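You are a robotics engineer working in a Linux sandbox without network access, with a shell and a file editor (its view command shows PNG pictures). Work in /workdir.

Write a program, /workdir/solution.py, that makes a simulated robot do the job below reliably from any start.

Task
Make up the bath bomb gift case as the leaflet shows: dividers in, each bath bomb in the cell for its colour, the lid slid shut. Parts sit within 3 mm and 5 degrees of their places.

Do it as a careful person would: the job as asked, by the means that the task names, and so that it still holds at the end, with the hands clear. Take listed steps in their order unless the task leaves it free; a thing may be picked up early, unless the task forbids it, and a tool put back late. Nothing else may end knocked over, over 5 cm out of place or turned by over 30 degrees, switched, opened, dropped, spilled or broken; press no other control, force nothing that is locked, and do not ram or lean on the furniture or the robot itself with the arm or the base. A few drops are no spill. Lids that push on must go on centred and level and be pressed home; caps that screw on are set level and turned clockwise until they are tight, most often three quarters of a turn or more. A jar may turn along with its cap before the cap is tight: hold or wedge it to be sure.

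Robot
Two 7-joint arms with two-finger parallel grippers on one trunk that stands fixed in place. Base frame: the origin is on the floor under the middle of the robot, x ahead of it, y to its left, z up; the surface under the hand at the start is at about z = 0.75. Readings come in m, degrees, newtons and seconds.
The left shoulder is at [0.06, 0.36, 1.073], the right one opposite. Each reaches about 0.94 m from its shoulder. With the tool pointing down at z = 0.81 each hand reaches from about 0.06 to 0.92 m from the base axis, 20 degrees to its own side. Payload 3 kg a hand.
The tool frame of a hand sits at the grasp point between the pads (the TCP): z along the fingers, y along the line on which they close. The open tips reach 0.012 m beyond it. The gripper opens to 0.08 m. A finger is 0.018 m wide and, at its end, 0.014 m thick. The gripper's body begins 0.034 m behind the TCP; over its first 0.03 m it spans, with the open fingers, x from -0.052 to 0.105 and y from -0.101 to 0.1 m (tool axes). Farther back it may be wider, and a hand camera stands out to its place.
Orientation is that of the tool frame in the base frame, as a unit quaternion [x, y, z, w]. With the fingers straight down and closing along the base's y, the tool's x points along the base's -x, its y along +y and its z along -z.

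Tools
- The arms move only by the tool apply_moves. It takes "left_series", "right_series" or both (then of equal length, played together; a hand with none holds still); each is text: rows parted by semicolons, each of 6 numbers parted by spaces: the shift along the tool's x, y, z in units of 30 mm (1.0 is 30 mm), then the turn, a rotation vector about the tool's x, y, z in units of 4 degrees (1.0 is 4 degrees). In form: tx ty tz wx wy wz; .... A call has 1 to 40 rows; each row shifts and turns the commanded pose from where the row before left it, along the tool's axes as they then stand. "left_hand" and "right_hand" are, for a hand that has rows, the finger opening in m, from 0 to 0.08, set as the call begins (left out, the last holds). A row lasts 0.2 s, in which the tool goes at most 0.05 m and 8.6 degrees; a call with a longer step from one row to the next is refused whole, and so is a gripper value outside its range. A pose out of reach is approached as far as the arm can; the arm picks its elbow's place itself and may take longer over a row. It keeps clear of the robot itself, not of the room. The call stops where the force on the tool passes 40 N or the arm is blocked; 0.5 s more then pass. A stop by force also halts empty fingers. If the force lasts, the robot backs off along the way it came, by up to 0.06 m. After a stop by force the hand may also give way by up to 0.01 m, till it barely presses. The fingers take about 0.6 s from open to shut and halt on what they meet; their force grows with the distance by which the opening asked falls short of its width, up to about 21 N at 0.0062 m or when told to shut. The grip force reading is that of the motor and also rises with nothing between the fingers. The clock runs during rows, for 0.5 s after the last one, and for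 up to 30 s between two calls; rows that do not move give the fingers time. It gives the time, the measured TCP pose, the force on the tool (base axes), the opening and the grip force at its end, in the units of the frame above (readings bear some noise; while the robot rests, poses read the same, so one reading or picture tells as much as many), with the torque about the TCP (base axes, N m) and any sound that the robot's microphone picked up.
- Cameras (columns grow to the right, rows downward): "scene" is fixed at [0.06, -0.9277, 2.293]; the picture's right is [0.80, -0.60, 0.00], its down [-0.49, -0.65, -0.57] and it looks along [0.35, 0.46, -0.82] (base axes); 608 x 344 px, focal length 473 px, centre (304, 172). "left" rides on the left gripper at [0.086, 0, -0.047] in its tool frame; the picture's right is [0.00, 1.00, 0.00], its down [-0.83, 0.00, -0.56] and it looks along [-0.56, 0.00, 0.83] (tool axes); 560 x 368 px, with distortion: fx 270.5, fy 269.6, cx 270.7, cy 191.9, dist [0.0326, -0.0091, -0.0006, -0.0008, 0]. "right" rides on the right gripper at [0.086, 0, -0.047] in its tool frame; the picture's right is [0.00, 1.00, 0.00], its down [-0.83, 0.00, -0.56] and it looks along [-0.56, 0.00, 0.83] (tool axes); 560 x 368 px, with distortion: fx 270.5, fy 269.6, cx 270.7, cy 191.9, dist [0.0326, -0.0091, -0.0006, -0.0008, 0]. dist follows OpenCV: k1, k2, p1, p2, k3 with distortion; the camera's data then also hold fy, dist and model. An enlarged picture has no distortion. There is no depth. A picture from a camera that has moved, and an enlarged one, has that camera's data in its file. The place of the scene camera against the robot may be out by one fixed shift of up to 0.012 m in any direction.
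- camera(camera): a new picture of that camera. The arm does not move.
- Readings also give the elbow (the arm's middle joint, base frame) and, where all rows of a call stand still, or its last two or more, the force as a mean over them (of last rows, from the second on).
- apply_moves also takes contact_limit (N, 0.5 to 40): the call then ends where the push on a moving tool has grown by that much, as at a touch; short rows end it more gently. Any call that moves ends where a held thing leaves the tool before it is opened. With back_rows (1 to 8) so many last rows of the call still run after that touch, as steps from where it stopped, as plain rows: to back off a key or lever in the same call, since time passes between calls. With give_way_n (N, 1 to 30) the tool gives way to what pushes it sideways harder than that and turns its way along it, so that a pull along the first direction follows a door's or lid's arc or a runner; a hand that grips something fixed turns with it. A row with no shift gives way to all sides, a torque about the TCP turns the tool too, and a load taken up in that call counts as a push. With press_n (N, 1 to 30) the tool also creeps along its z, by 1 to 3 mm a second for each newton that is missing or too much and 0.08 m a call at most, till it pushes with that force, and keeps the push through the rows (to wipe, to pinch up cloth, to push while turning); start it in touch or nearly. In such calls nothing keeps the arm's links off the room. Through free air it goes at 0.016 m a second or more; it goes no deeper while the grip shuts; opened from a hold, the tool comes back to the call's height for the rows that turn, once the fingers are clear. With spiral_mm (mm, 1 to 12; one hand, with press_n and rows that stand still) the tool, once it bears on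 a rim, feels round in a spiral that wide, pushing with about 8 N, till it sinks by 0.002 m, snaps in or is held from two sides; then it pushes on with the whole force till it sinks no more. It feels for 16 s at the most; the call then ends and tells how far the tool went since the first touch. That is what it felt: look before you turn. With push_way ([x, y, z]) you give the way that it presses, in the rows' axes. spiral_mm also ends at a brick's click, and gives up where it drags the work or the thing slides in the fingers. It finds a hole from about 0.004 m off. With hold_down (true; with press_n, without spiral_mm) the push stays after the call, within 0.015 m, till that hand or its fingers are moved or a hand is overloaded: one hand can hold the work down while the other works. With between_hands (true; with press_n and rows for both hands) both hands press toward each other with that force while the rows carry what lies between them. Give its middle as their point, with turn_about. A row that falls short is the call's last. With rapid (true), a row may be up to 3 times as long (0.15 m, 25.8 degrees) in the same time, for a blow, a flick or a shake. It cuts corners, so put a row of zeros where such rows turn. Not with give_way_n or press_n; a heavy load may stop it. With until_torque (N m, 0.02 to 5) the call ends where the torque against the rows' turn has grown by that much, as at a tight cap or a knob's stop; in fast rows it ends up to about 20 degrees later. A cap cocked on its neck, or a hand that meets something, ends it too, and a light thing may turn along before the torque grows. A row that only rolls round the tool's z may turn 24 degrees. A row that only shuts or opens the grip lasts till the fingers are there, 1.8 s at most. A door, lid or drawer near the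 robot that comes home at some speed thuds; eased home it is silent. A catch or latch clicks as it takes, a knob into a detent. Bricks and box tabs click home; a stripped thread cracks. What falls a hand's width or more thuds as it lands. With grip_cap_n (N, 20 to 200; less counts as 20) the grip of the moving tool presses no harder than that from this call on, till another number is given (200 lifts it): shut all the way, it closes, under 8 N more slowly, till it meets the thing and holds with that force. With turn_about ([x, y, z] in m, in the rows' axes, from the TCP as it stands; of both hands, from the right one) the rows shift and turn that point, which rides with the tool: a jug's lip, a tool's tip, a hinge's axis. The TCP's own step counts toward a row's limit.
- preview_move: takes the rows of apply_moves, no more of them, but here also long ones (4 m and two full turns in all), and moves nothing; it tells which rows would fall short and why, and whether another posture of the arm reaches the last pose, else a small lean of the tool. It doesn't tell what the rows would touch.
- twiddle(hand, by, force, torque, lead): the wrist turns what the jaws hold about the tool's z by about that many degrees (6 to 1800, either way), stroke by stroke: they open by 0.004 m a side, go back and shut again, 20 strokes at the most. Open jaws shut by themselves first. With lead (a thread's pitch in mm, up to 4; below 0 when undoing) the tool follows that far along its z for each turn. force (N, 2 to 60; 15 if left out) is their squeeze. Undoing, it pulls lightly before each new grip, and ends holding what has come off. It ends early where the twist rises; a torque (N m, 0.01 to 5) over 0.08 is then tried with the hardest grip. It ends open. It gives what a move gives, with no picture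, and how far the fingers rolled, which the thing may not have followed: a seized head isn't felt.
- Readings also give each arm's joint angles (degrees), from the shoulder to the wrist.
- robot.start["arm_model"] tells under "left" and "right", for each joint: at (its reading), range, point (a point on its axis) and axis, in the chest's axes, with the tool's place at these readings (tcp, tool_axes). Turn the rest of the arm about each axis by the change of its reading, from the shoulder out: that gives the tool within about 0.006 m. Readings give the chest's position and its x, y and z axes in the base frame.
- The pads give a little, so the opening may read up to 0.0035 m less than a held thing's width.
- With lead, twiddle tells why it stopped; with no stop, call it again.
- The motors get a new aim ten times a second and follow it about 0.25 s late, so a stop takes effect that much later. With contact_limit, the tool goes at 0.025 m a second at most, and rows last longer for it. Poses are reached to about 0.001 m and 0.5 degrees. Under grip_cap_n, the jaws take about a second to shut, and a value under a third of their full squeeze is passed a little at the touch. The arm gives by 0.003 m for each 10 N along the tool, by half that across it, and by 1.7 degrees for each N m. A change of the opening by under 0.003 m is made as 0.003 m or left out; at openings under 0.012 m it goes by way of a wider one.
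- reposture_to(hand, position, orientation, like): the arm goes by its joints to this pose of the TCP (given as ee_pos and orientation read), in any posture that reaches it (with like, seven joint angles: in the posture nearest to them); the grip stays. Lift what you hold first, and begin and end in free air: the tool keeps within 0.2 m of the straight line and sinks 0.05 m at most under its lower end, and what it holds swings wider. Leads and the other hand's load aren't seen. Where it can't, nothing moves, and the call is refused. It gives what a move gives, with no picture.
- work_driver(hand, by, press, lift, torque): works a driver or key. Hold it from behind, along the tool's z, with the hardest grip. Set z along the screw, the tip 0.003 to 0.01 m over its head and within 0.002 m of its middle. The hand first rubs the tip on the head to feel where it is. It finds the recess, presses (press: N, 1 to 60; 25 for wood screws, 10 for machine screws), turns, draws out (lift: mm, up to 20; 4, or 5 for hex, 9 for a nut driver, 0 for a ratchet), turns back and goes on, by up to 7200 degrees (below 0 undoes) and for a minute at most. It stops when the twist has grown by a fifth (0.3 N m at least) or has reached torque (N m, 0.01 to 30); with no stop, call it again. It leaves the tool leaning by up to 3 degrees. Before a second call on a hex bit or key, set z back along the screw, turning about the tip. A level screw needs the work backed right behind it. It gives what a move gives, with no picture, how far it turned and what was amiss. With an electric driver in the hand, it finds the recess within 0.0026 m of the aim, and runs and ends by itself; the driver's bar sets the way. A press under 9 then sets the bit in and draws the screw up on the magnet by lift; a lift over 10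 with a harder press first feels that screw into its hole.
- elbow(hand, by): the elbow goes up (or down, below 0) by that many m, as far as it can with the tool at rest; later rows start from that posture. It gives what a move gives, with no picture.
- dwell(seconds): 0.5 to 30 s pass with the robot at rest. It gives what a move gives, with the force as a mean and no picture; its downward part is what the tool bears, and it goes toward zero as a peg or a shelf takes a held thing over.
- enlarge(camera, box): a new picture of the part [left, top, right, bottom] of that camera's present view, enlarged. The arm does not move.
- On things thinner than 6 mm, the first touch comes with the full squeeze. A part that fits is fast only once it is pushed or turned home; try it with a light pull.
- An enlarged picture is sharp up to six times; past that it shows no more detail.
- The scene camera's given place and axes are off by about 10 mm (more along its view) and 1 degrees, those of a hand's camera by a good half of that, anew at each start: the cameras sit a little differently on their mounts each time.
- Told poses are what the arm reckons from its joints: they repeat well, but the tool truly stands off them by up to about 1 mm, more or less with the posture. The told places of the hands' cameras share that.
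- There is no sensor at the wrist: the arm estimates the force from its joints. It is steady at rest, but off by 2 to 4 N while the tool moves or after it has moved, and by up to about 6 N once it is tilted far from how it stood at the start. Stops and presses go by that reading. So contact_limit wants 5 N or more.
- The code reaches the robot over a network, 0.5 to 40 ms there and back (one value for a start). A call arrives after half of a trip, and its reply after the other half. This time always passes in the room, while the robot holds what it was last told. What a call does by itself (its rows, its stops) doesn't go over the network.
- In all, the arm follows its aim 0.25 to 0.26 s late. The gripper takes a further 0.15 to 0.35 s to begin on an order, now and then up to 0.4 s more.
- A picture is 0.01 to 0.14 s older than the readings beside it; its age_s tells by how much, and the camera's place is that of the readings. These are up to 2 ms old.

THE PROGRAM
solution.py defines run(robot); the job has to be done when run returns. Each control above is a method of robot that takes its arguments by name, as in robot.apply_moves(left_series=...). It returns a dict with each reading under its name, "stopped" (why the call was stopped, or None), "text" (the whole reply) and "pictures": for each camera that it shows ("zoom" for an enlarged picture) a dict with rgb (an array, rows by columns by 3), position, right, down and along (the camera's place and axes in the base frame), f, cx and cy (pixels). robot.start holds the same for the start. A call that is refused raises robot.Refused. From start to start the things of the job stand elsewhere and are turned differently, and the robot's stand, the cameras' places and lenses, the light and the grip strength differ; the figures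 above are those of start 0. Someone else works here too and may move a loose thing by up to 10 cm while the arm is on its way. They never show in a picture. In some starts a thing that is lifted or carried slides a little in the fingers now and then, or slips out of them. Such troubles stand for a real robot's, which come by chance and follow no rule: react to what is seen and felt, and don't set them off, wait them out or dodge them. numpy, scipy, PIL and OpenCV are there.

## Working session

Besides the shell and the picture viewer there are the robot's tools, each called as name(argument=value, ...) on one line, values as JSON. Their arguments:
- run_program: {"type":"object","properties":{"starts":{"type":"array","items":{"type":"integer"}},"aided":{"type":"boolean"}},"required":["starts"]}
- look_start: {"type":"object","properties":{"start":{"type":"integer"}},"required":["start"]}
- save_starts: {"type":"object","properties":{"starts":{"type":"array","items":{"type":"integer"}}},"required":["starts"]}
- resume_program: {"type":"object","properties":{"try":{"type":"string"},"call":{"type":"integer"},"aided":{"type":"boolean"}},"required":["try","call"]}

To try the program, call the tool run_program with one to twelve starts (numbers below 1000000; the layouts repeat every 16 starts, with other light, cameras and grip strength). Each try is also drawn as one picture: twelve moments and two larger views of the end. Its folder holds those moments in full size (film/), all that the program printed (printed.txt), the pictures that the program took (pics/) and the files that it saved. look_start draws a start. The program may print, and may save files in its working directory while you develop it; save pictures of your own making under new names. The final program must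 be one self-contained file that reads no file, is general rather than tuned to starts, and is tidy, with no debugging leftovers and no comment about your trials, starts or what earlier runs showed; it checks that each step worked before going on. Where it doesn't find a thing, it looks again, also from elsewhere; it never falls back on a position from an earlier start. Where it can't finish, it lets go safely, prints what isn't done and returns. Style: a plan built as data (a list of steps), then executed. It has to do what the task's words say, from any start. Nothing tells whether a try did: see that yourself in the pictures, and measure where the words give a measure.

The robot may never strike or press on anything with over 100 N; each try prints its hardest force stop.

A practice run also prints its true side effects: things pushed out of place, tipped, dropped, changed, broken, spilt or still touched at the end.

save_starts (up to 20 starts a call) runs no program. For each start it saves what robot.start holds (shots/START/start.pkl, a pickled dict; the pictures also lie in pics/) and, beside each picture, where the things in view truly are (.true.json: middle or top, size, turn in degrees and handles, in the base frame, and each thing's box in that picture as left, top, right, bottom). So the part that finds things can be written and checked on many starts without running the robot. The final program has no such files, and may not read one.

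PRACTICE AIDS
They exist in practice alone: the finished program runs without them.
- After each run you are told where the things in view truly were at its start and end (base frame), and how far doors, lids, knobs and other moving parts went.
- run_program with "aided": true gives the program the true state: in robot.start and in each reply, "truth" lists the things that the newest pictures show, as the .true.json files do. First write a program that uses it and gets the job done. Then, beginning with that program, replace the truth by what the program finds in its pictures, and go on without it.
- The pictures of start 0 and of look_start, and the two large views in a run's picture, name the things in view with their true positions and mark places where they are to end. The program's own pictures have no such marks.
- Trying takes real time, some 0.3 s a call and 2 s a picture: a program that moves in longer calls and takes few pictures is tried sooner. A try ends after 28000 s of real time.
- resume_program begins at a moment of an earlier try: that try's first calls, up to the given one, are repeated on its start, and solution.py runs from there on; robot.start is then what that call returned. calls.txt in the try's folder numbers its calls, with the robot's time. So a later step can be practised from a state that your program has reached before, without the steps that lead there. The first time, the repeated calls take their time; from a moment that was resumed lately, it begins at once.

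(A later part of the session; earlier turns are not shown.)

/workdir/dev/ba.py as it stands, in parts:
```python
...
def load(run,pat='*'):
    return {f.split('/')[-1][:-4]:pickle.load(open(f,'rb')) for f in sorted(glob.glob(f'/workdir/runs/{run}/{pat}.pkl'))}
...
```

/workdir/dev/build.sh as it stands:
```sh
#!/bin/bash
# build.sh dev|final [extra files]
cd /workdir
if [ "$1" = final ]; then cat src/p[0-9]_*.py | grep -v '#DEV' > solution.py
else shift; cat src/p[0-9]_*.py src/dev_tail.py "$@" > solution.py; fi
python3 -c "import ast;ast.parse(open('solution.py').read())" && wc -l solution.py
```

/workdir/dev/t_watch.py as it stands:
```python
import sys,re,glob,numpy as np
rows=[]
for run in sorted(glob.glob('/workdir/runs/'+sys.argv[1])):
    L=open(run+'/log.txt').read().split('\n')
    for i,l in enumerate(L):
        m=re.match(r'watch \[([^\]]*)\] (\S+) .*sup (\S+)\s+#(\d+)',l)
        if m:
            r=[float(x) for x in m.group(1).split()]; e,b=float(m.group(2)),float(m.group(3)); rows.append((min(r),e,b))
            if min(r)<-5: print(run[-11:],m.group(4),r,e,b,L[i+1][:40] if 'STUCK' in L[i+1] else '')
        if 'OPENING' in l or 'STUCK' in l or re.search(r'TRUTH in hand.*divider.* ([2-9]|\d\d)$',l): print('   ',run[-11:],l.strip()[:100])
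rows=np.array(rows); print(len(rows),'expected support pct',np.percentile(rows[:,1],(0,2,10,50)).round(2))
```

run_program(starts=[101,102,103,104,105,106,107,108,109,110,111,112], aided=true)

```text
start 101: the program ran to its end; ended at 524 s after 407 calls; force stops 0; side effects: none; picture: runs/043_start101/film.png
truly, at the start (base frame, m): wooden gift case middle [0.724, 0.061, 0.781], turned -90.0 degrees; long divider middle [0.773, 0.333, 0.77], turned -88.0 degrees; short divider middle [0.829, 0.334, 0.77], turned -88.0 degrees; long divider middle [0.745, 0.332, 0.77], turned -88.0 degrees; short divider middle [0.801, 0.334, 0.77], turned -88.0 degrees; pink bath bomb middle [0.593, -0.12, 0.78], turned -94.0 degrees; pink bath bomb middle [0.589, -0.186, 0.78], turned -94.0 degrees; yellow bath bomb middle [0.585, -0.252, 0.78], turned -94.0 degrees; blue bath bomb middle [0.659, -0.124, 0.78], turned -94.0 degrees; yellow bath bomb middle [0.655, -0.19, 0.78], turned -94.0 degrees; pink bath bomb middle [0.715, -0.358, 0.772], turned -122.0 degrees; blue bath bomb middle [0.725, -0.128, 0.78], turned -94.0 degrees; blue bath bomb middle [0.72, -0.194, 0.78], turned -94.0 degrees; yellow bath bomb middle [0.716, -0.26, 0.78], turned -94.0 degrees; sliding lid middle [0.629, 0.331, 0.782], turned -88.0 degrees; white kit tray middle [0.655, -0.19, 0.759], turned -94.0 degrees
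truly, at the end (base frame, m): wooden gift case middle [0.662, 0.06, 0.781], turned -90.0 degrees; long divider middle [0.634, 0.06, 0.771], turned -90.0 degrees; short divider middle [0.662, 0.091, 0.771], turned 0.0 degrees; long divider middle [0.691, 0.06, 0.771], turned -90.0 degrees; short divider middle [0.662, 0.028, 0.771], turned 0.0 degrees; pink bath bomb middle [0.719, 0.06, 0.777], turned -118.0 degrees; pink bath bomb middle [0.606, 0.122, 0.777], turned -123.0 degrees; yellow bath bomb middle [0.605, 0.059, 0.777], turned -93.0 degrees; blue bath bomb middle [0.663, 0.06, 0.777], turned -119.0 degrees; yellow bath bomb middle [0.662, 0.122, 0.777], turned -93.0 degrees; pink bath bomb middle [0.663, -0.002, 0.777], turned -121.0 degrees; blue bath bomb middle [0.719, 0.122, 0.777], turned -154.0 degrees; blue bath bomb middle [0.606, -0.004, 0.777], turned -118.0 degrees; yellow bath bomb middle [0.719, -0.002, 0.777], turned -93.0 degrees; sliding lid middle [0.662, 0.061, 0.813], turned -90.0 degrees; grey kit tray middle [0.654, 0.33, 0.761], turned -88.0 degrees

start 102: the program ran to its end; ended at 493 s after 370 calls; force stops 0; side effects: none; picture: runs/043_start102/film.png
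truly, at the start (base frame, m): wooden gift case middle [0.595, -0.041, 0.781], turned -91.0 degrees; long divider middle [0.676, 0.214, 0.77], turned -89.0 degrees; short divider middle [0.732, 0.215, 0.77], turned -89.0 degrees; long divider middle [0.648, 0.214, 0.77], turned -89.0 degrees; short divider middle [0.704, 0.215, 0.77], turned -89.0 degrees; pink bath bomb middle [0.492, -0.226, 0.78], turned -87.0 degrees; pink bath bomb middle [0.495, -0.292, 0.78], turned -87.0 degrees; yellow bath bomb middle [0.499, -0.358, 0.78], turned -87.0 degrees; blue bath bomb middle [0.558, -0.223, 0.78], turned -87.0 degrees; yellow bath bomb middle [0.574, -0.473, 0.772], turned 66.0 degrees; pink bath bomb middle [0.564, -0.355, 0.78], turned -87.0 degrees; blue bath bomb middle [0.624, -0.22, 0.78], turned -87.0 degrees; blue bath bomb middle [0.627, -0.286, 0.78], turned -87.0 degrees; yellow bath bomb middle [0.63, -0.352, 0.78], turned -87.0 degrees; sliding lid middle [0.532, 0.214, 0.782], turned -89.0 degrees; white kit tray middle [0.561, -0.289, 0.759], turned -87.0 degrees
truly, at the end (base frame, m): wooden gift case middle [0.595, -0.042, 0.781], turned -91.0 degrees; long divider middle [0.567, -0.041, 0.771], turned -91.0 degrees; short divider middle [0.596, -0.011, 0.771], turned -1.0 degrees; long divider middle [0.624, -0.043, 0.771], turned -91.0 degrees; short divider middle [0.595, -0.073, 0.771], turned -1.0 degrees; pink bath bomb middle [0.653, -0.044, 0.777], turned -118.0 degrees; pink bath bomb middle [0.54, 0.021, 0.777], turned -58.0 degrees; yellow bath bomb middle [0.539, -0.041, 0.777], turned -88.0 degrees; blue bath bomb middle [0.653, 0.019, 0.777], turned -89.0 degrees; yellow bath bomb middle [0.651, -0.105, 0.777], turned 64.0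 degrees; pink bath bomb middle [0.594, -0.104, 0.777], turned -89.0 degrees; blue bath bomb middle [0.595, -0.042, 0.777], turned -89.0 degrees; blue bath bomb middle [0.538, -0.104, 0.777], turned -88.0 degrees; yellow bath bomb middle [0.597, 0.021, 0.777], turned -89.0 degrees; sliding lid middle [0.596, -0.04, 0.813], turned -91.0 degrees; white kit tray middle [0.561, -0.281, 0.759], turned -87.0 degrees

start 103: the program ran to its end; ended at 526 s after 407 calls; force stops 0; side effects: none; picture: runs/043_start103/film.png
truly, at the start (base frame, m): wooden gift case middle [0.724, 0.069, 0.781], turned -75.0 degrees; long divider middle [0.767, 0.352, 0.77], turned -87.0 degrees; short divider middle [0.823, 0.355, 0.77], turned -87.0 degrees; long divider middle [0.739, 0.351, 0.77], turned -87.0 degrees; short divider middle [0.795, 0.354, 0.77], turned -87.0 degrees; pink bath bomb middle [0.579, -0.134, 0.78], turned -90.0 degrees; pink bath bomb middle [0.579, -0.2, 0.78], turned -90.0 degrees; yellow bath bomb middle [0.579, -0.266, 0.78], turned -90.0 degrees; blue bath bomb middle [0.645, -0.134, 0.78], turned -90.0 degrees; yellow bath bomb middle [0.645, -0.2, 0.78], turned -90.0 degrees; pink bath bomb middle [0.645, -0.266, 0.78], turned -90.0 degrees; blue bath bomb middle [0.711, -0.134, 0.78], turned -90.0 degrees; blue bath bomb middle [0.689, -0.369, 0.772], turned 100.0 degrees; yellow bath bomb middle [0.711, -0.266, 0.78], turned -90.0 degrees; sliding lid middle [0.623, 0.347, 0.782], turned -87.0 degrees; grey kit tray middle [0.683, 0.348, 0.761], turned -87.0 degrees
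truly, at the end (base frame, m): wooden gift case middle [0.656, 0.07, 0.781], turned -89.0 degrees; long divider middle [0.627, 0.07, 0.771], turned -89.0 degrees; short divider middle [0.655, 0.102, 0.771], turned 1.0 degrees; long divider middle [0.684, 0.071, 0.771], turned -89.0 degrees; short divider middle [0.656, 0.04, 0.771], turned 1.0 degrees; pink bath bomb middle [0.712, 0.071, 0.777], turned -119.0 degrees; pink bath bomb middle [0.598, 0.132, 0.777], turned -119.0 degrees; yellow bath bomb middle [0.713, 0.009, 0.777], turned -89.0 degrees; blue bath bomb middle [0.656, 0.071, 0.777], turned -50.0 degrees; yellow bath bomb middle [0.655, 0.133, 0.777], turned -89.0 degrees; pink bath bomb middle [0.657, 0.008, 0.777], turned -59.0 degrees; blue bath bomb middle [0.712, 0.134, 0.777], turned -50.0 degrees; blue bath bomb middle [0.601, 0.007, 0.777], turned 101.0 degrees; yellow bath bomb middle [0.601, 0.069, 0.777], turned -90.0 degrees; sliding lid middle [0.655, 0.072, 0.813], turned -89.0 degrees; grey kit tray middle [0.65, 0.347, 0.761], turned -87.0 degrees

start 104: the program ran to its end; ended at 542 s after 399 calls; force stops 0; side effects: none; picture: runs/043_start104/film.png
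truly, at the start (base frame, m): wooden gift case middle [0.781, 0.014, 0.781], turned -90.0 degrees; long divider middle [0.817, 0.261, 0.77], turned -89.0 degrees; short divider middle [0.873, 0.262, 0.77], turned -89.0 degrees; long divider middle [0.789, 0.26, 0.77], turned -89.0 degrees; short divider middle [0.845, 0.261, 0.77], turned -89.0 degrees; pink bath bomb middle [0.619, -0.164, 0.78], turned -91.0 degrees; pink bath bomb middle [0.618, -0.23, 0.78], turned -91.0 degrees; yellow bath bomb middle [0.618, -0.296, 0.78], turned -91.0 degrees; blue bath bomb middle [0.685, -0.164, 0.78], turned -91.0 degrees; yellow bath bomb middle [0.68, -0.418, 0.772], turned -125.0 degrees; pink bath bomb middle [0.797, -0.415, 0.772], turned 44.0 degrees; blue bath bomb middle [0.751, -0.165, 0.78], turned -91.0 degrees; blue bath bomb middle [0.75, -0.231, 0.78], turned -91.0 degrees; yellow bath bomb middle [0.75, -0.297, 0.78], turned -91.0 degrees; sliding lid middle [0.673, 0.261, 0.782], turned -89.0 degrees; white kit tray middle [0.684, -0.23, 0.759], turned -91.0 degrees
truly, at the end (base frame, m): wooden gift case middle [0.693, 0.011, 0.781], turned -90.0 degrees; long divider middle [0.665, 0.012, 0.771], turned -90.0 degrees; short divider middle [0.693, 0.043, 0.771], turned 0.0 degrees; long divider middle [0.721, 0.011, 0.771], turned -90.0 degrees; short divider middle [0.693, -0.02, 0.771], turned 0.0 degrees; pink bath bomb middle [0.751, 0.011, 0.777], turned -131.0 degrees; pink bath bomb middle [0.638, 0.074, 0.777], turned -61.0 degrees; yellow bath bomb middle [0.638, 0.011, 0.777], turned -91.0 degrees; blue bath bomb middle [0.693, 0.012, 0.777], turned -91.0 degrees; yellow bath bomb middle [0.75, -0.052, 0.777], turned -125.0 degrees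; pink bath bomb middle [0.693, -0.051, 0.777], turned 44.0 degrees; blue bath bomb middle [0.75, 0.074, 0.777], turned -60.0 degrees; blue bath bomb middle [0.635, -0.05, 0.777], turned -61.0 degrees; yellow bath bomb middle [0.693, 0.073, 0.777], turned -91.0 degrees; sliding lid middle [0.693, 0.013, 0.813], turned -90.0 degrees; grey kit tray middle [0.696, 0.259, 0.761], turned -89.0 degrees

start 105: the program ran to its end; ended at 510 s after 368 calls; force stops 0; side effects: none; picture: runs/043_start105/film.png
truly, at the start (base frame, m): wooden gift case middle [0.761, 0.091, 0.781], turned -84.0 degrees; long divider middle [0.815, 0.35, 0.77], turned -92.0 degrees; short divider middle [0.871, 0.348, 0.77], turned -92.0 degrees; long divider middle [0.787, 0.351, 0.77], turned -92.0 degrees; short divider middle [0.843, 0.349, 0.77], turned -92.0 degrees; pink bath bomb middle [0.625, -0.13, 0.78], turned -85.0 degrees; pink bath bomb middle [0.631, -0.195, 0.78], turned -85.0 degrees; yellow bath bomb middle [0.637, -0.261, 0.78], turned -85.0 degrees; blue bath bomb middle [0.691, -0.124, 0.78], turned -85.0 degrees; yellow bath bomb middle [0.697, -0.189, 0.78], turned -85.0 degrees; pink bath bomb middle [0.703, -0.255, 0.78], turned -85.0 degrees; blue bath bomb middle [0.757, -0.118, 0.78], turned -85.0 degrees; blue bath bomb middle [0.763, -0.184, 0.78], turned -85.0 degrees; yellow bath bomb middle [0.708, -0.367, 0.772], turned 83.0 degrees; sliding lid middle [0.671, 0.358, 0.782], turned -92.0 degrees; white kit tray middle [0.697, -0.189, 0.759], turned -85.0 degrees
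truly, at the end (base frame, m): wooden gift case middle [0.64, 0.091, 0.781], turned -89.0 degrees; long divider middle [0.612, 0.091, 0.771], turned -89.0 degrees; short divider middle [0.639, 0.122, 0.771], turned 1.0 degrees; long divider middle [0.668, 0.091, 0.771], turned -89.0 degrees; short divider middle [0.64, 0.06, 0.771], turned 1.0 degrees; pink bath bomb middle [0.697, 0.091, 0.777], turned -59.0 degrees; pink bath bomb middle [0.581, 0.152, 0.777], turned -59.0 degrees; yellow bath bomb middle [0.583, 0.09, 0.777], turned -84.0 degrees; blue bath bomb middle [0.641, 0.091, 0.777], turned -64.0 degrees; yellow bath bomb middle [0.639, 0.154, 0.777], turned -84.0 degrees; pink bath bomb middle [0.639, 0.028, 0.777], turned -60.0 degrees; blue bath bomb middle [0.696, 0.154, 0.777], turned -64.0 degrees; blue bath bomb middle [0.583, 0.027, 0.777], turned -84.0 degrees; yellow bath bomb middle [0.697, 0.028, 0.777], turned 83.0 degrees; sliding lid middle [0.64, 0.092, 0.813], turned -89.0 degrees; grey kit tray middle [0.696, 0.353, 0.761], turned -92.0 degrees

start 106: the program ran to its end; ended at 549 s after 402 calls; force stops 0; side effects: none; picture: runs/043_start106/film.png
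truly, at the start (base frame, m): wooden gift case middle [0.802, -0.096, 0.781], turned -92.0 degrees; long divider middle [0.869, 0.165, 0.77], turned -90.0 degrees; short divider middle [0.925, 0.165, 0.77], turned -90.0 degrees; long divider middle [0.841, 0.165, 0.77], turned -90.0 degrees; short divider middle [0.897, 0.165, 0.77], turned -90.0 degrees; pink bath bomb middle [0.648, -0.281, 0.78], turned -89.0 degrees; pink bath bomb middle [0.649, -0.347, 0.78], turned -89.0 degrees; yellow bath bomb middle [0.651, -0.413, 0.78], turned -89.0 degrees; blue bath bomb middle [0.714, -0.28, 0.78], turned -89.0 degrees; yellow bath bomb middle [0.715, -0.346, 0.78], turned -89.0 degrees; pink bath bomb middle [0.725, -0.493, 0.772], turned -154.0 degrees; blue bath bomb middle [0.78, -0.278, 0.78], turned -89.0 degrees; blue bath bomb middle [0.781, -0.344, 0.78], turned -89.0 degrees; yellow bath bomb middle [0.849, -0.512, 0.772], turned 169.0 degrees; sliding lid middle [0.725, 0.167, 0.782], turned -90.0 degrees; white kit tray middle [0.715, -0.346, 0.759], turned -89.0 degrees
truly, at the end (base frame, m): wooden gift case middle [0.689, -0.095, 0.781], turned -90.0 degrees; long divider middle [0.66, -0.095, 0.771], turned -90.0 degrees; short divider middle [0.689, -0.064, 0.771], turned 0.0 degrees; long divider middle [0.717, -0.095, 0.771], turned -90.0 degrees; short divider middle [0.689, -0.126, 0.771], turned 0.0 degrees; pink bath bomb middle [0.746, -0.094, 0.777], turned -59.0 degrees; pink bath bomb middle [0.632, -0.032, 0.777], turned -59.0 degrees; yellow bath bomb middle [0.632, -0.096, 0.777], turned -89.0 degrees; blue bath bomb middle [0.688, -0.094, 0.777], turned -63.0 degrees; yellow bath bomb middle [0.688, -0.031, 0.777], turned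 -88.0 degrees; pink bath bomb middle [0.689, -0.157, 0.777], turned -154.0 degrees; blue bath bomb middle [0.746, -0.032, 0.777], turned -58.0 degrees; blue bath bomb middle [0.633, -0.158, 0.777], turned -89.0 degrees; yellow bath bomb middle [0.746, -0.157, 0.777], turned 169.0 degrees; sliding lid middle [0.689, -0.094, 0.813], turned -90.0 degrees; white kit tray middle [0.716, -0.343, 0.759], turned -88.0 degrees

start 107: the program ran to its end; ended at 504 s after 370 calls; force stops 0; side effects: none; picture: runs/043_start107/film.png
truly, at the start (base frame, m): wooden gift case middle [0.596, 0.107, 0.781], turned -84.0 degrees; long divider middle [0.669, 0.365, 0.77], turned -90.0 degrees; short divider middle [0.725, 0.365, 0.77], turned -90.0 degrees; long divider middle [0.641, 0.365, 0.77], turned -90.0 degrees; short divider middle [0.697, 0.365, 0.77], turned -90.0 degrees; pink bath bomb middle [0.479, -0.084, 0.78], turned -90.0 degrees; pink bath bomb middle [0.479, -0.15, 0.78], turned -90.0 degrees; yellow bath bomb middle [0.479, -0.216, 0.78], turned -90.0 degrees; blue bath bomb middle [0.545, -0.084, 0.78], turned -90.0 degrees; yellow bath bomb middle [0.545, -0.15, 0.78], turned -90.0 degrees; pink bath bomb middle [0.545, -0.216, 0.78], turned -90.0 degrees; blue bath bomb middle [0.611, -0.084, 0.78], turned -90.0 degrees; blue bath bomb middle [0.611, -0.15, 0.78], turned -90.0 degrees; yellow bath bomb middle [0.639, -0.302, 0.772], turned 48.0 degrees; sliding lid middle [0.525, 0.368, 0.782], turned -90.0 degrees; grey kit tray middle [0.585, 0.365, 0.761], turned -90.0 degrees
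truly, at the end (base frame, m): wooden gift case middle [0.596, 0.107, 0.781], turned -83.0 degrees; long divider middle [0.568, 0.104, 0.771], turned -83.0 degrees; short divider middle [0.592, 0.139, 0.771], turned 7.0 degrees; long divider middle [0.624, 0.111, 0.771], turned -83.0 degrees; short divider middle [0.599, 0.077, 0.771], turned 7.0 degrees; pink bath bomb middle [0.652, 0.114, 0.777], turned -113.0 degrees; pink bath bomb middle [0.532, 0.163, 0.777], turned -53.0 degrees; yellow bath bomb middle [0.54, 0.101, 0.777], turned -84.0 degrees; blue bath bomb middle [0.644, 0.176, 0.777], turned -128.0 degrees; yellow bath bomb middle [0.589, 0.169, 0.777], turned -83.0 degrees; pink bath bomb middle [0.604, 0.045, 0.777], turned -54.0 degrees; blue bath bomb middle [0.596, 0.107, 0.777], turned -144.0 degrees; yellow bath bomb middle [0.66, 0.052, 0.777], turned 55.0 degrees; sliding lid middle [0.595, 0.109, 0.813], turned -83.0 degrees; grey kit tray middle [0.574, 0.364, 0.761], turned -90.0 degrees; white kit tray middle [0.546, -0.149, 0.759], turned -90.0 degrees

start 108: the program ran to its end; ended at 531 s after 403 calls; force stops 0; side effects: none; picture: runs/043_start108/film.png
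truly, at the start (base frame, m): wooden gift case middle [0.707, 0.049, 0.781], turned -93.0 degrees; long divider middle [0.769, 0.315, 0.77], turned -90.0 degrees; short divider middle [0.825, 0.315, 0.77], turned -90.0 degrees; long divider middle [0.741, 0.315, 0.77], turned -90.0 degrees; short divider middle [0.797, 0.315, 0.77], turned -90.0 degrees; pink bath bomb middle [0.588, -0.124, 0.78], turned -90.0 degrees; pink bath bomb middle [0.587, -0.19, 0.78], turned -90.0 degrees; yellow bath bomb middle [0.587, -0.256, 0.78], turned -90.0 degrees; blue bath bomb middle [0.654, -0.124, 0.78], turned -90.0 degrees; yellow bath bomb middle [0.718, -0.37, 0.772], turned 145.0 degrees; pink bath bomb middle [0.619, -0.344, 0.772], turned 100.0 degrees; blue bath bomb middle [0.72, -0.125, 0.78], turned -90.0 degrees; blue bath bomb middle [0.719, -0.191, 0.78], turned -90.0 degrees; yellow bath bomb middle [0.719, -0.257, 0.78], turned -90.0 degrees; sliding lid middle [0.625, 0.318, 0.782], turned -90.0 degrees; white kit tray middle [0.653, -0.19, 0.759], turned -90.0 degrees
truly, at the end (base frame, m): wooden gift case middle [0.672, 0.048, 0.781], turned -90.0 degrees; long divider middle [0.644, 0.048, 0.771], turned -90.0 degrees; short divider middle [0.671, 0.08, 0.771], turned 0.0 degrees; long divider middle [0.7, 0.049, 0.771], turned -90.0 degrees; short divider middle [0.672, 0.017, 0.771], turned 0.0 degrees; pink bath bomb middle [0.729, 0.049, 0.777], turned -130.0 degrees; pink bath bomb middle [0.615, 0.111, 0.777], turned -120.0 degrees; yellow bath bomb middle [0.615, 0.048, 0.777], turned -89.0 degrees; blue bath bomb middle [0.672, 0.049, 0.777], turned -90.0 degrees; yellow bath bomb middle [0.729, -0.013, 0.777], turned 145.0 degrees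; pink bath bomb middle [0.672, -0.014, 0.777], turned 100.0 degrees; blue bath bomb middle [0.728, 0.112, 0.777], turned -160.0 degrees; blue bath bomb middle [0.616, -0.014, 0.777], turned -60.0 degrees; yellow bath bomb middle [0.672, 0.111, 0.777], turned -90.0 degrees; sliding lid middle [0.671, 0.05, 0.813], turned -90.0 degrees; grey kit tray middle [0.651, 0.315, 0.761], turned -90.0 degrees

start 109: the program ran to its end; ended at 513 s after 391 calls; force stops 0; side effects: none; picture: runs/043_start109/film.png
truly, at the start (base frame, m): wooden gift case middle [0.59, 0.109, 0.781], turned -89.0 degrees; long divider middle [0.665, 0.368, 0.77], turned -89.0 degrees; short divider middle [0.721, 0.369, 0.77], turned -89.0 degrees; long divider middle [0.637, 0.367, 0.77], turned -89.0 degrees; short divider middle [0.693, 0.368, 0.77], turned -89.0 degrees; pink bath bomb middle [0.478, -0.07, 0.78], turned -88.0 degrees; pink bath bomb middle [0.48, -0.136, 0.78], turned -88.0 degrees; yellow bath bomb middle [0.482, -0.202, 0.78], turned -88.0 degrees; blue bath bomb middle [0.544, -0.068, 0.78], turned -88.0 degrees; yellow bath bomb middle [0.511, -0.302, 0.772], turned -73.0 degrees; pink bath bomb middle [0.548, -0.2, 0.78], turned -88.0 degrees; blue bath bomb middle [0.61, -0.066, 0.78], turned -88.0 degrees; blue bath bomb middle [0.612, -0.132, 0.78], turned -88.0 degrees; yellow bath bomb middle [0.608, -0.318, 0.772], turned -43.0 degrees; sliding lid middle [0.521, 0.367, 0.782], turned -89.0 degrees; white kit tray middle [0.546, -0.134, 0.759], turned -88.0 degrees
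truly, at the end (base frame, m): wooden gift case middle [0.588, 0.109, 0.781], turned -89.0 degrees; long divider middle [0.56, 0.109, 0.771], turned -89.0 degrees; short divider middle [0.588, 0.14, 0.771], turned 1.0 degrees; long divider middle [0.617, 0.109, 0.771], turned -89.0 degrees; short divider middle [0.589, 0.078, 0.771], turned 1.0 degrees; pink bath bomb middle [0.647, 0.11, 0.777], turned -118.0 degrees; pink bath bomb middle [0.53, 0.171, 0.777], turned -58.0 degrees; yellow bath bomb middle [0.589, 0.172, 0.777], turned -87.0 degrees; blue bath bomb middle [0.645, 0.173, 0.777], turned -88.0 degrees; yellow bath bomb middle [0.532, 0.107, 0.777], turned -72.0 degrees; pink bath bomb middle [0.589, 0.047, 0.777], turned -88.0 degrees; blue bath bomb middle [0.589, 0.109, 0.777], turned -87.0 degrees; blue bath bomb middle [0.532, 0.046, 0.777], turned -87.0 degrees; yellow bath bomb middle [0.646, 0.047, 0.777], turned -42.0 degrees; sliding lid middle [0.588, 0.111, 0.813], turned -89.0 degrees; grey kit tray middle [0.546, 0.365, 0.761], turned -88.0 degrees

start 110: the program ran to its end; ended at 510 s after 378 calls; force stops 0; side effects: none; picture: runs/043_start110/film.png
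truly, at the start (base frame, m): wooden gift case middle [0.732, -0.101, 0.781], turned -98.0 degrees; long divider middle [0.766, 0.183, 0.77], turned -88.0 degrees; short divider middle [0.822, 0.184, 0.77], turned -88.0 degrees; long divider middle [0.738, 0.182, 0.77], turned -88.0 degrees; short divider middle [0.794, 0.183, 0.77], turned -88.0 degrees; pink bath bomb middle [0.565, -0.306, 0.78], turned -92.0 degrees; pink bath bomb middle [0.562, -0.372, 0.78], turned -92.0 degrees; yellow bath bomb middle [0.56, -0.438, 0.78], turned -92.0 degrees; blue bath bomb middle [0.631, -0.309, 0.78], turned -92.0 degrees; yellow bath bomb middle [0.667, -0.571, 0.772], turned -166.0 degrees; pink bath bomb middle [0.626, -0.44, 0.78], turned -92.0 degrees; blue bath bomb middle [0.697, -0.311, 0.78], turned -92.0 degrees; blue bath bomb middle [0.694, -0.377, 0.78], turned -92.0 degrees; yellow bath bomb middle [0.692, -0.443, 0.78], turned -92.0 degrees; sliding lid middle [0.622, 0.181, 0.782], turned -88.0 degrees; white kit tray middle [0.628, -0.374, 0.759], turned -92.0 degrees
truly, at the end (base frame, m): wooden gift case middle [0.683, -0.103, 0.781], turned -90.0 degrees; long divider middle [0.655, -0.103, 0.771], turned -90.0 degrees; short divider middle [0.684, -0.071, 0.771], turned 0.0 degrees; long divider middle [0.712, -0.103, 0.771], turned -90.0 degrees; short divider middle [0.684, -0.134, 0.771], turned 0.0 degrees; pink bath bomb middle [0.741, -0.103, 0.777], turned -122.0 degrees; pink bath bomb middle [0.627, -0.041, 0.777], turned -127.0 degrees; yellow bath bomb middle [0.627, -0.104, 0.777], turned -92.0 degrees; blue bath bomb middle [0.741, -0.04, 0.777], turned -92.0 degrees; yellow bath bomb middle [0.74, -0.165, 0.777], turned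 -166.0 degrees; pink bath bomb middle [0.684, -0.165, 0.777], turned -98.0 degrees; blue bath bomb middle [0.683, -0.103, 0.777], turned -117.0 degrees; blue bath bomb middle [0.627, -0.166, 0.777], turned -123.0 degrees; yellow bath bomb middle [0.684, -0.04, 0.777], turned -93.0 degrees; sliding lid middle [0.683, -0.101, 0.813], turned -90.0 degrees; white kit tray middle [0.628, -0.374, 0.759], turned -92.0 degrees

start 111: the program ran to its end; ended at 537 s after 401 calls; force stops 0; side effects: none; picture: runs/043_start111/film.png
truly, at the start (base frame, m): wooden gift case middle [0.71, -0.096, 0.781], turned -93.0 degrees; long divider middle [0.768, 0.197, 0.77], turned -87.0 degrees; short divider middle [0.824, 0.201, 0.77], turned -87.0 degrees; long divider middle [0.74, 0.196, 0.77], turned -87.0 degrees; short divider middle [0.796, 0.199, 0.77], turned -87.0 degrees; pink bath bomb middle [0.562, -0.279, 0.78], turned -86.0 degrees; pink bath bomb middle [0.567, -0.345, 0.78], turned -86.0 degrees; yellow bath bomb middle [0.572, -0.411, 0.78], turned -86.0 degrees; blue bath bomb middle [0.628, -0.274, 0.78], turned -86.0 degrees; yellow bath bomb middle [0.619, -0.504, 0.772], turned 127.0 degrees; pink bath bomb middle [0.638, -0.405, 0.78], turned -86.0 degrees; blue bath bomb middle [0.694, -0.269, 0.78], turned -86.0 degrees; blue bath bomb middle [0.699, -0.335, 0.78], turned -86.0 degrees; yellow bath bomb middle [0.749, -0.509, 0.772], turned -70.0 degrees; sliding lid middle [0.624, 0.191, 0.782], turned -87.0 degrees; white kit tray middle [0.633, -0.34, 0.759], turned -86.0 degrees
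truly, at the end (base frame, m): wooden gift case middle [0.688, -0.095, 0.781], turned -90.0 degrees; long divider middle [0.66, -0.095, 0.771], turned -90.0 degrees; short divider middle [0.688, -0.064, 0.771], turned 0.0 degrees; long divider middle [0.717, -0.095, 0.771], turned -90.0 degrees; short divider middle [0.688, -0.126, 0.771], turned 0.0 degrees; pink bath bomb middle [0.746, -0.096, 0.777], turned -121.0 degrees; pink bath bomb middle [0.633, -0.032, 0.777], turned -56.0 degrees; yellow bath bomb middle [0.688, -0.033, 0.777], turned -86.0 degrees; blue bath bomb middle [0.745, -0.032, 0.777], turned -86.0 degrees; yellow bath bomb middle [0.632, -0.095, 0.777], turned 126.0 degrees; pink bath bomb middle [0.687, -0.158, 0.777], turned -87.0 degrees; blue bath bomb middle [0.688, -0.095, 0.777], turned -60.0 degrees; blue bath bomb middle [0.631, -0.158, 0.777], turned -86.0 degrees; yellow bath bomb middle [0.746, -0.158, 0.777], turned -71.0 degrees; sliding lid middle [0.689, -0.094, 0.813], turned -90.0 degrees; white kit tray middle [0.633, -0.342, 0.759], turned -86.0 degrees

start 112: the program ran to its end; ended at 506 s after 394 calls; force stops 0; side effects: none; picture: runs/043_start112/film.png
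truly, at the start (base frame, m): wooden gift case middle [0.753, -0.115, 0.781], turned -90.0 degrees; long divider middle [0.769, 0.165, 0.77], turned -90.0 degrees; short divider middle [0.825, 0.165, 0.77], turned -90.0 degrees; long divider middle [0.741, 0.165, 0.77], turned -90.0 degrees; short divider middle [0.797, 0.165, 0.77], turned -90.0 degrees; pink bath bomb middle [0.585, -0.283, 0.78], turned -90.0 degrees; pink bath bomb middle [0.584, -0.349, 0.78], turned -90.0 degrees; yellow bath bomb middle [0.584, -0.415, 0.78], turned -90.0 degrees; blue bath bomb middle [0.651, -0.283, 0.78], turned -90.0 degrees; yellow bath bomb middle [0.65, -0.349, 0.78], turned -90.0 degrees; pink bath bomb middle [0.65, -0.415, 0.78], turned -90.0 degrees; blue bath bomb middle [0.717, -0.283, 0.78], turned -90.0 degrees; blue bath bomb middle [0.716, -0.415, 0.78], turned 153.0 degrees; yellow bath bomb middle [0.689, -0.52, 0.772], turned 134.0 degrees; sliding lid middle [0.625, 0.168, 0.782], turned -90.0 degrees; grey kit tray middle [0.685, 0.165, 0.761], turned -90.0 degrees
truly, at the end (base frame, m): wooden gift case middle [0.674, -0.116, 0.781], turned -90.0 degrees; long divider middle [0.646, -0.116, 0.771], turned -90.0 degrees; short divider middle [0.674, -0.084, 0.771], turned 0.0 degrees; long divider middle [0.702, -0.116, 0.771], turned -90.0 degrees; short divider middle [0.674, -0.147, 0.771], turned 0.0 degrees; pink bath bomb middle [0.731, -0.115, 0.777], turned -60.0 degrees; pink bath bomb middle [0.617, -0.053, 0.777], turned -120.0 degrees; yellow bath bomb middle [0.617, -0.116, 0.777], turned -90.0 degrees; blue bath bomb middle [0.674, -0.115, 0.777], turned -120.0 degrees; yellow bath bomb middle [0.673, -0.052, 0.777], turned -90.0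 degrees; pink bath bomb middle [0.674, -0.178, 0.777], turned -60.0 degrees; blue bath bomb middle [0.731, -0.053, 0.777], turned -90.0 degrees; blue bath bomb middle [0.618, -0.178, 0.777], turned 153.0 degrees; yellow bath bomb middle [0.731, -0.179, 0.777], turned 134.0 degrees; sliding lid middle [0.673, -0.114, 0.813], turned -90.0 degrees; white kit tray middle [0.65, -0.347, 0.759], turned -90.0 degrees
```

```bash
cd /workdir; python3 dev/ends.py '043*'; python3 dev/t_watch.py '043*'; cat dev/ends.py; ls runs/043_start101 | grep -v -e '^o[0-9]'; du -sh runs/043_start101
```

```text
43_start101 bombs [ 0.4 -0.3] 1.6 lid [[ 0.  1. 63.]] divz [21. 21. 21. 21.] []
43_start102 bombs [ 0.6 -0.1] 1.8 lid [[ 1.  2. 63.]] divz [21. 21. 21. 21.] []
43_start103 bombs [0.1 0.4] 1.5 lid [[-1.  2. 63.]] divz [21. 21. 21. 21.] []
43_start104 bombs [0.4 0.3] 2.1 lid [[ 0.  2. 63.]] divz [21. 21. 21. 21.] []
43_start105 bombs [-0.4 -0.4] 2.2 lid [[ 0.  1. 63.]] divz [21. 21. 21. 21.] []
43_start106 bombs [-0.1  0.4] 1.8 lid [[ 0.  1. 63.]] divz [21. 21. 21. 21.] []
43_start107 bombs [0.  0.2] 0.9 lid [[-0.7  2.1 63. ]] divz [21. 21. 21. 21.] []
43_start108 bombs [0.  0.8] 1.6 lid [[-1.  2. 63.]] divz [21. 21. 21. 21.] []
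43_start109 bombs [0.8 0.1] 2.5 lid [[ 0.  2. 63.]] divz [21. 21. 21. 21.] []
43_start110 bombs [0.8 0. ] 1.6 lid [[ 0.  2. 63.]] divz [21. 21. 21. 21.] []
43_start111 bombs [ 0.4 -0.2] 1.8 lid [[ 1.  1. 63.]] divz [21. 21. 21. 21.] []
43_start112 bombs [0.  0.6] 1.8 lid [[-1.  2. 63.]] divz [21. 21. 21. 21.] []
192 expected support pct [0.32 0.47 0.59 0.71]
import glob,re,sys,numpy as np
for r in sorted(glob.glob('/workdir/runs/'+sys.argv[1])):
    L=open(r+'/log.txt').read()
    g=lambda k: np.array([p.split() for p in re.findall(r'END .*%s \[(.*)\]'%k,L)],float)
    P=g('bomb')[:,:2]; o=P-np.round(P/(56.5,62.5))*(56.5,62.5)
    print(r[-11:],'bombs',o.mean(0).round(1),np.linalg.norm(o,axis=1).max().round(1),'lid',g('lid'),'divz',g('divider')[:,2], re.findall(r'STUCK (.*)',L))
cal.pkl
calls.txt
film
film.png
log.txt
pics
printed.txt
solution.py
120M	runs/043_start101
```

View /workdir/runs/043_start106/film.png

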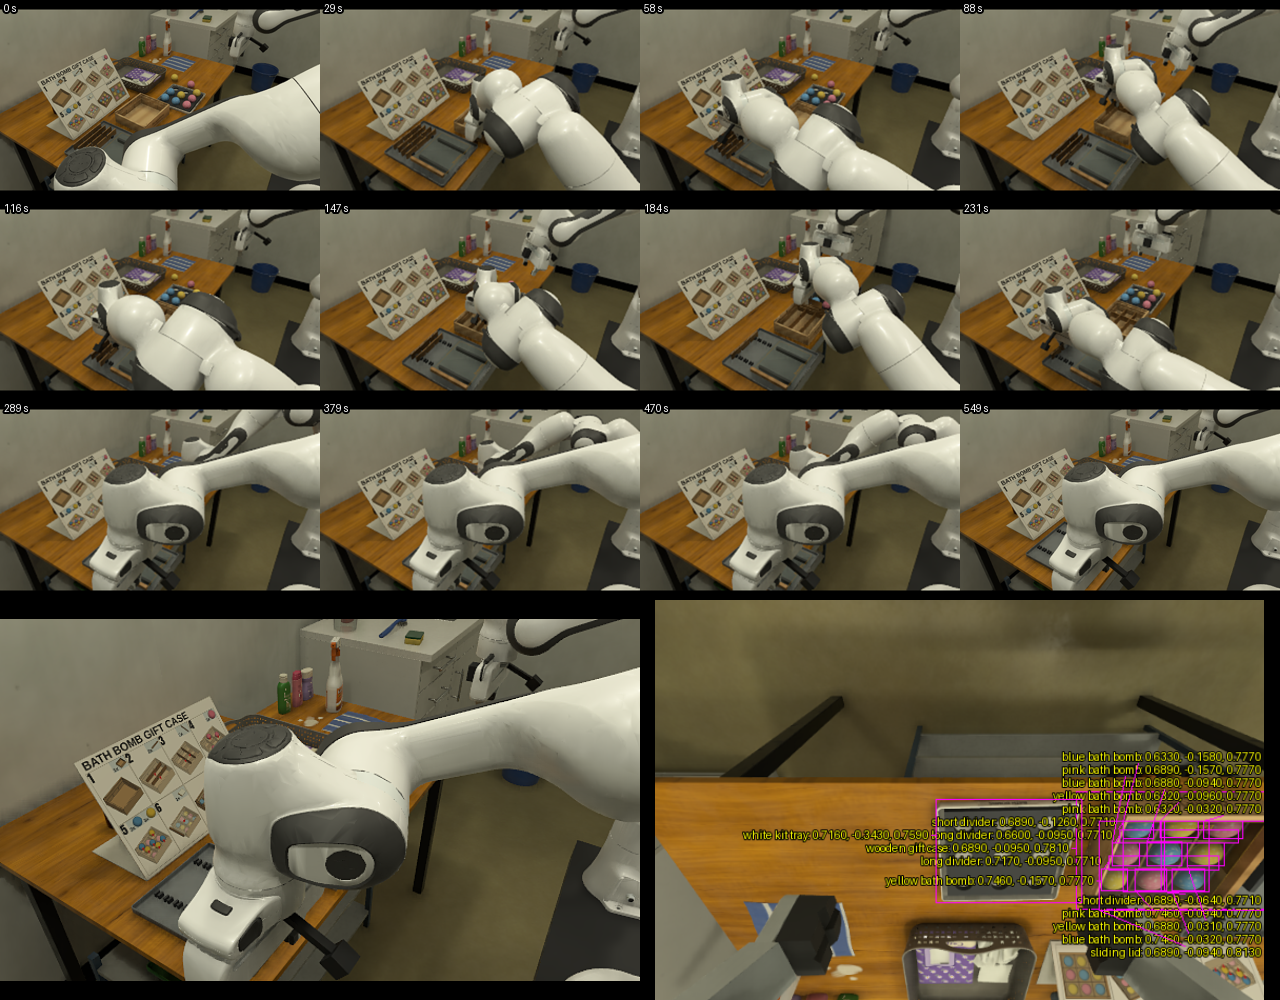

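```bash
cd /workdir; for r in runs/043*; do echo -n "$r: "; grep 'END.*bomb' $r/log.txt | awk '{printf "%s ", $NF}'; grep -c '^offsets' $r/log.txt; done; python3 - <<'E'
import json,glob
for s in range(16):
    T={}
    for f in glob.glob(f'/workdir/shots/{s}/pics/*.true.json')+glob.glob(f'/workdir/shots/{s}/*.true.json'):
        d=json.load(open(f))
        for t in (d if isinstance(d,list) else d.get('things',[])):
            if 'bomb' in t['name']: T[tuple(t['centre'])]=(t['centre'][2],t.get('tilt'))
    print(s,sorted(T.values()))
E
grep -h 'offsets' runs/043_start109/log.txt
```

```text
runs/043_start101: 0 1 0 0 0 0 8 0 0 1
runs/043_start102: 1 0 1 1 0 0 0 1 1 1
runs/043_start103: 0 0 0 1 1 0 7 0 0 1
runs/043_start104: 0 1 1 6 0 0 7 1 1 2
runs/043_start105: 0 0 0 1 1 0 7 0 0 1
runs/043_start106: 2 1 1 2 2 1 1 1 4 1
runs/043_start107: 0 1 0 0 0 0 0 0 1 1
runs/043_start108: 1 1 1 1 1 0 7 1 1 1
runs/043_start109: 1 12 1 0 0 9 7 0 0 2
runs/043_start110: 1 0 0 0 168 0 0 0 0 1
runs/043_start111: 1 1 1 1 1 1 1 0 1 1
runs/043_start112: 0 1 1 1 1 0 1 8 1 1
0 [(0.772, 0), (0.78, 0), (0.78, 0), (0.78, 0), (0.78, 0), (0.78, 0), (0.78, 0), (0.78, 0), (0.78, 8)]
1 [(0.772, 0), (0.78, 0), (0.78, 0), (0.78, 0), (0.78, 0), (0.78, 0), (0.78, 0), (0.78, 0), (0.78, 0)]
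2 [(0.772, 0), (0.772, 0), (0.78, 0), (0.78, 0), (0.78, 0), (0.78, 0), (0.78, 0), (0.78, 0), (0.78, 0)]
3 [(0.772, 0), (0.78, 0), (0.78, 0), (0.78, 0), (0.78, 0), (0.78, 0), (0.78, 0), (0.78, 0), (0.78, 0)]
4 [(0.772, 0), (0.772, 0), (0.78, 0), (0.78, 0), (0.78, 0), (0.78, 0), (0.78, 0), (0.78, 0), (0.78, 0)]
5 [(0.772, 0), (0.78, 0), (0.78, 0), (0.78, 0), (0.78, 0), (0.78, 0), (0.78, 0), (0.78, 0), (0.78, 0)]
6 [(0.772, 0), (0.78, 0), (0.78, 0), (0.78, 0), (0.78, 0), (0.78, 0), (0.78, 0), (0.78, 0), (0.78, 0)]
7 [(0.772, 0), (0.78, 0), (0.78, 0), (0.78, 0), (0.78, 0), (0.78, 0), (0.78, 0), (0.78, 0), (0.78, 0)]
8 [(0.772, 0), (0.772, 0), (0.78, 0), (0.78, 0), (0.78, 0), (0.78, 0), (0.78, 0), (0.78, 0), (0.78, 0)]
9 [(0.772, 0), (0.78, 0), (0.78, 0), (0.78, 0), (0.78, 0), (0.78, 0), (0.78, 0), (0.78, 0), (0.78, 0)]
10 [(0.772, 0), (0.772, 0), (0.78, 0), (0.78, 0), (0.78, 0), (0.78, 0), (0.78, 0), (0.78, 0), (0.78, 0)]
11 [(0.772, 0), (0.78, 0), (0.78, 0), (0.78, 0), (0.78, 0), (0.78, 0), (0.78, 0), (0.78, 0), (0.78, 0)]
12 [(0.772, 0), (0.772, 0), (0.78, 0), (0.78, 0), (0.78, 0), (0.78, 0), (0.78, 0), (0.78, 0), (0.78, 0)]
13 [(0.772, 0), (0.772, 0), (0.78, 0), (0.78, 0), (0.78, 0), (0.78, 0), (0.78, 0), (0.78, 0), (0.78, 0)]
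14 [(0.772, 168), (0.78, 0), (0.78, 0), (0.78, 0), (0.78, 0), (0.78, 0), (0.78, 0), (0.78, 0), (0.78, 0)]
15 [(0.772, 0), (0.772, 0), (0.78, 0), (0.78, 0), (0.78, 0), (0.78, 0), (0.78, 0), (0.78, 0), (0.78, 0)]
offsets [[1.6, 0.3], [3.2, 0.4], [3.6, -0.1], [2.5, 0.3], [1.1, 0.7], [-1.1, 0.3], [1.5, -0.0], [0.5, -0.6], [-0.4, 0.2]]
offsets [[1.6, 0.3], [-0.4, 0.1], [-0.0, 0.3], [0.2, 0.2], [1.1, 0.7], [-1.0, 0.3], [1.4, -0.0], [0.5, -0.7], [-0.4, 0.1]]
```

```bash
cd /workdir; ls start0 start0/pics shots/14 shots/14/pics pics | head -50; python3 - <<'E'
import json
d=json.load(open('/workdir/shots/14/pics/000_scene.true.json'))
for t in (d if isinstance(d,list) else d['things']): print(t)
if isinstance(d,dict): print({k:v for k,v in d.items() if k!='things'})
E
```

```text
pics:

shots/14:
pics
start.pkl

shots/14/pics:
000_left.json
000_left.png
000_left.true.json
000_right.json
000_right.png
000_right.true.json
000_scene.json
000_scene.png
000_scene.true.json

start0:
pics

start0/pics:
000_left.json
000_left.png
000_right.json
000_right.png
000_scene.json
000_scene.png
{'name': 'wooden gift case', 'centre': [0.732, -0.101, 0.781], 'size': [0.206, 0.188, 0.063], 'yaw': -98.0, 'tilt': 0, 'foot_top_z': [0.75, 0.813], 'box': [276, 163, 322, 197]}
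{'name': 'long divider', 'centre': [0.766, 0.183, 0.77], 'size': [0.189, 0.004, 0.032], 'yaw': -88.0, 'tilt': 0, 'foot_top_z': [0.754, 0.786], 'box': [256, 114, 274, 129]}
{'name': 'short divider', 'centre': [0.822, 0.184, 0.77], 'size': [0.171, 0.004, 0.032], 'yaw': -88.0, 'tilt': 0, 'foot_top_z': [0.754, 0.786], 'box': [275, 117, 294, 130]}
{'name': 'long divider', 'centre': [0.738, 0.182, 0.77], 'size': [0.189, 0.004, 0.032], 'yaw': -88.0, 'tilt': 0, 'foot_top_z': [0.754, 0.786], 'box': [251, 117, 268, 131]}
{'name': 'short divider', 'centre': [0.794, 0.183, 0.77], 'size': [0.171, 0.004, 0.032], 'yaw': -88.0, 'tilt': 0, 'foot_top_z': [0.754, 0.786], 'box': [262, 112, 280, 127]}
{'name': 'pink bath bomb', 'centre': [0.565, -0.306, 0.78], 'size': [0.045, 0.045, 0.045], 'yaw': -92.0, 'tilt': 0, 'foot_top_z': [0.757, 0.802], 'box': [308, 216, 320, 228]}
{'name': 'pink bath bomb', 'centre': [0.562, -0.372, 0.78], 'size': [0.045, 0.045, 0.045], 'yaw': -92.0, 'tilt': 0, 'foot_top_z': [0.757, 0.802], 'box': [320, 228, 332, 240]}
{'name': 'yellow bath bomb', 'centre': [0.56, -0.438, 0.78], 'size': [0.045, 0.045, 0.045], 'yaw': -92.0, 'tilt': 0, 'foot_top_z': [0.757, 0.802], 'box': [332, 240, 345, 253]}
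{'name': 'blue bath bomb', 'centre': [0.631, -0.309, 0.78], 'size': [0.045, 0.045, 0.045], 'yaw': -92.0, 'tilt': 0, 'foot_top_z': [0.757, 0.802], 'box': [321, 206, 334, 219]}
{'name': 'yellow bath bomb', 'centre': [0.667, -0.571, 0.772], 'size': [0.045, 0.045, 0.045], 'yaw': -166.0, 'tilt': 168, 'foot_top_z': [0.745, 0.8], 'box': [381, 247, 394, 261]}
{'name': 'pink bath bomb', 'centre': [0.626, -0.44, 0.78], 'size': [0.045, 0.045, 0.045], 'yaw': -92.0, 'tilt': 0, 'foot_top_z': [0.757, 0.802], 'box': [346, 229, 359, 242]}
{'name': 'blue bath bomb', 'centre': [0.697, -0.311, 0.78], 'size': [0.045, 0.045, 0.045], 'yaw': -92.0, 'tilt': 0, 'foot_top_z': [0.757, 0.802], 'box': [335, 203, 346, 209]}
{'name': 'blue bath bomb', 'centre': [0.694, -0.377, 0.78], 'size': [0.045, 0.045, 0.045], 'yaw': -92.0, 'tilt': 0, 'foot_top_z': [0.757, 0.802], 'box': [347, 208, 359, 220]}
{'name': 'yellow bath bomb', 'centre': [0.692, -0.443, 0.78], 'size': [0.045, 0.045, 0.045], 'yaw': -92.0, 'tilt': 0, 'foot_top_z': [0.757, 0.802], 'box': [359, 219, 372, 232]}
{'name': 'sliding lid', 'centre': [0.622, 0.181, 0.782], 'size': [0.201, 0.178, 0.02], 'yaw': -88.0, 'tilt': 0, 'foot_top_z': [0.772, 0.792], 'box': [213, 119, 260, 156]}
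{'name': 'white kit tray', 'centre': [0.628, -0.374, 0.759], 'size': [0.215, 0.215, 0.018], 'yaw': -92.0, 'tilt': 0, 'foot_top_z': [0.75, 0.768], 'box': [299, 200, 380, 264]}
{'time_s': 0.0}
```

View /workdir/start0/pics/000_left.png

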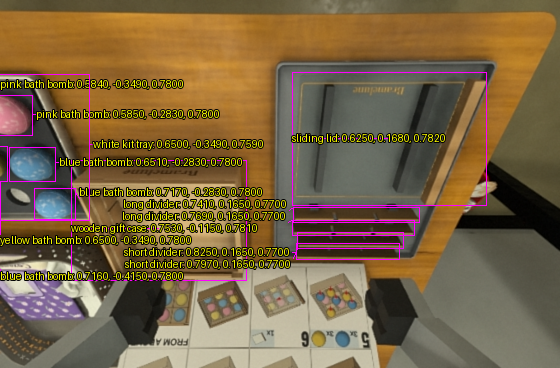

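```bash
cd /workdir; dev/build.sh final; awk 'length>120' solution.py; grep -n -i -E 'note\(|log\(|DEV|truth|open\(|pickle|start [0-9]|trial' solution.py; python3 -m pyflakes solution.py 2>&1 | head; python3 - <<'E'
import ast,re
src=open('/workdir/solution.py').read()
t=ast.parse(src)
for f in ast.walk(t):
    if isinstance(f,ast.FunctionDef):
        st={n.id for n in ast.walk(f) if isinstance(n,ast.Name) and isinstance(n.ctx,ast.Store)}|{a.arg for a in f.args.args}
        ld={n.id for n in ast.walk(f) if isinstance(n,ast.Name) and isinstance(n.ctx,ast.Load)}
        if st-ld-{'_','self'}: print(f.name,st-ld-{'_','self'})
        if len(re.findall(r'\b'+f.name+r'\b',src))<2: print('unused',f.name)
for n in t.body:
    if isinstance(n,ast.Assign):
        for x in ast.walk(n.targets[0]):
            if isinstance(x,ast.Name) and len(re.findall(r'\b'+x.id+r'\b',src))<2: print('unused',x.id)
print(re.findall(r'\n\n\n\n.*',src))
E
```

```text
1242 solution.py
227:        self.tone = np.log(self.rgb.astype(np.float32) + 15)
python3.13: No module named pyflakes
unused run
divider_in_hand {'support'}
comes_free {'pose'}
take_bomb {'support'}
['\n\n\n\n# ---------------------------------------------------------------- the job']
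```

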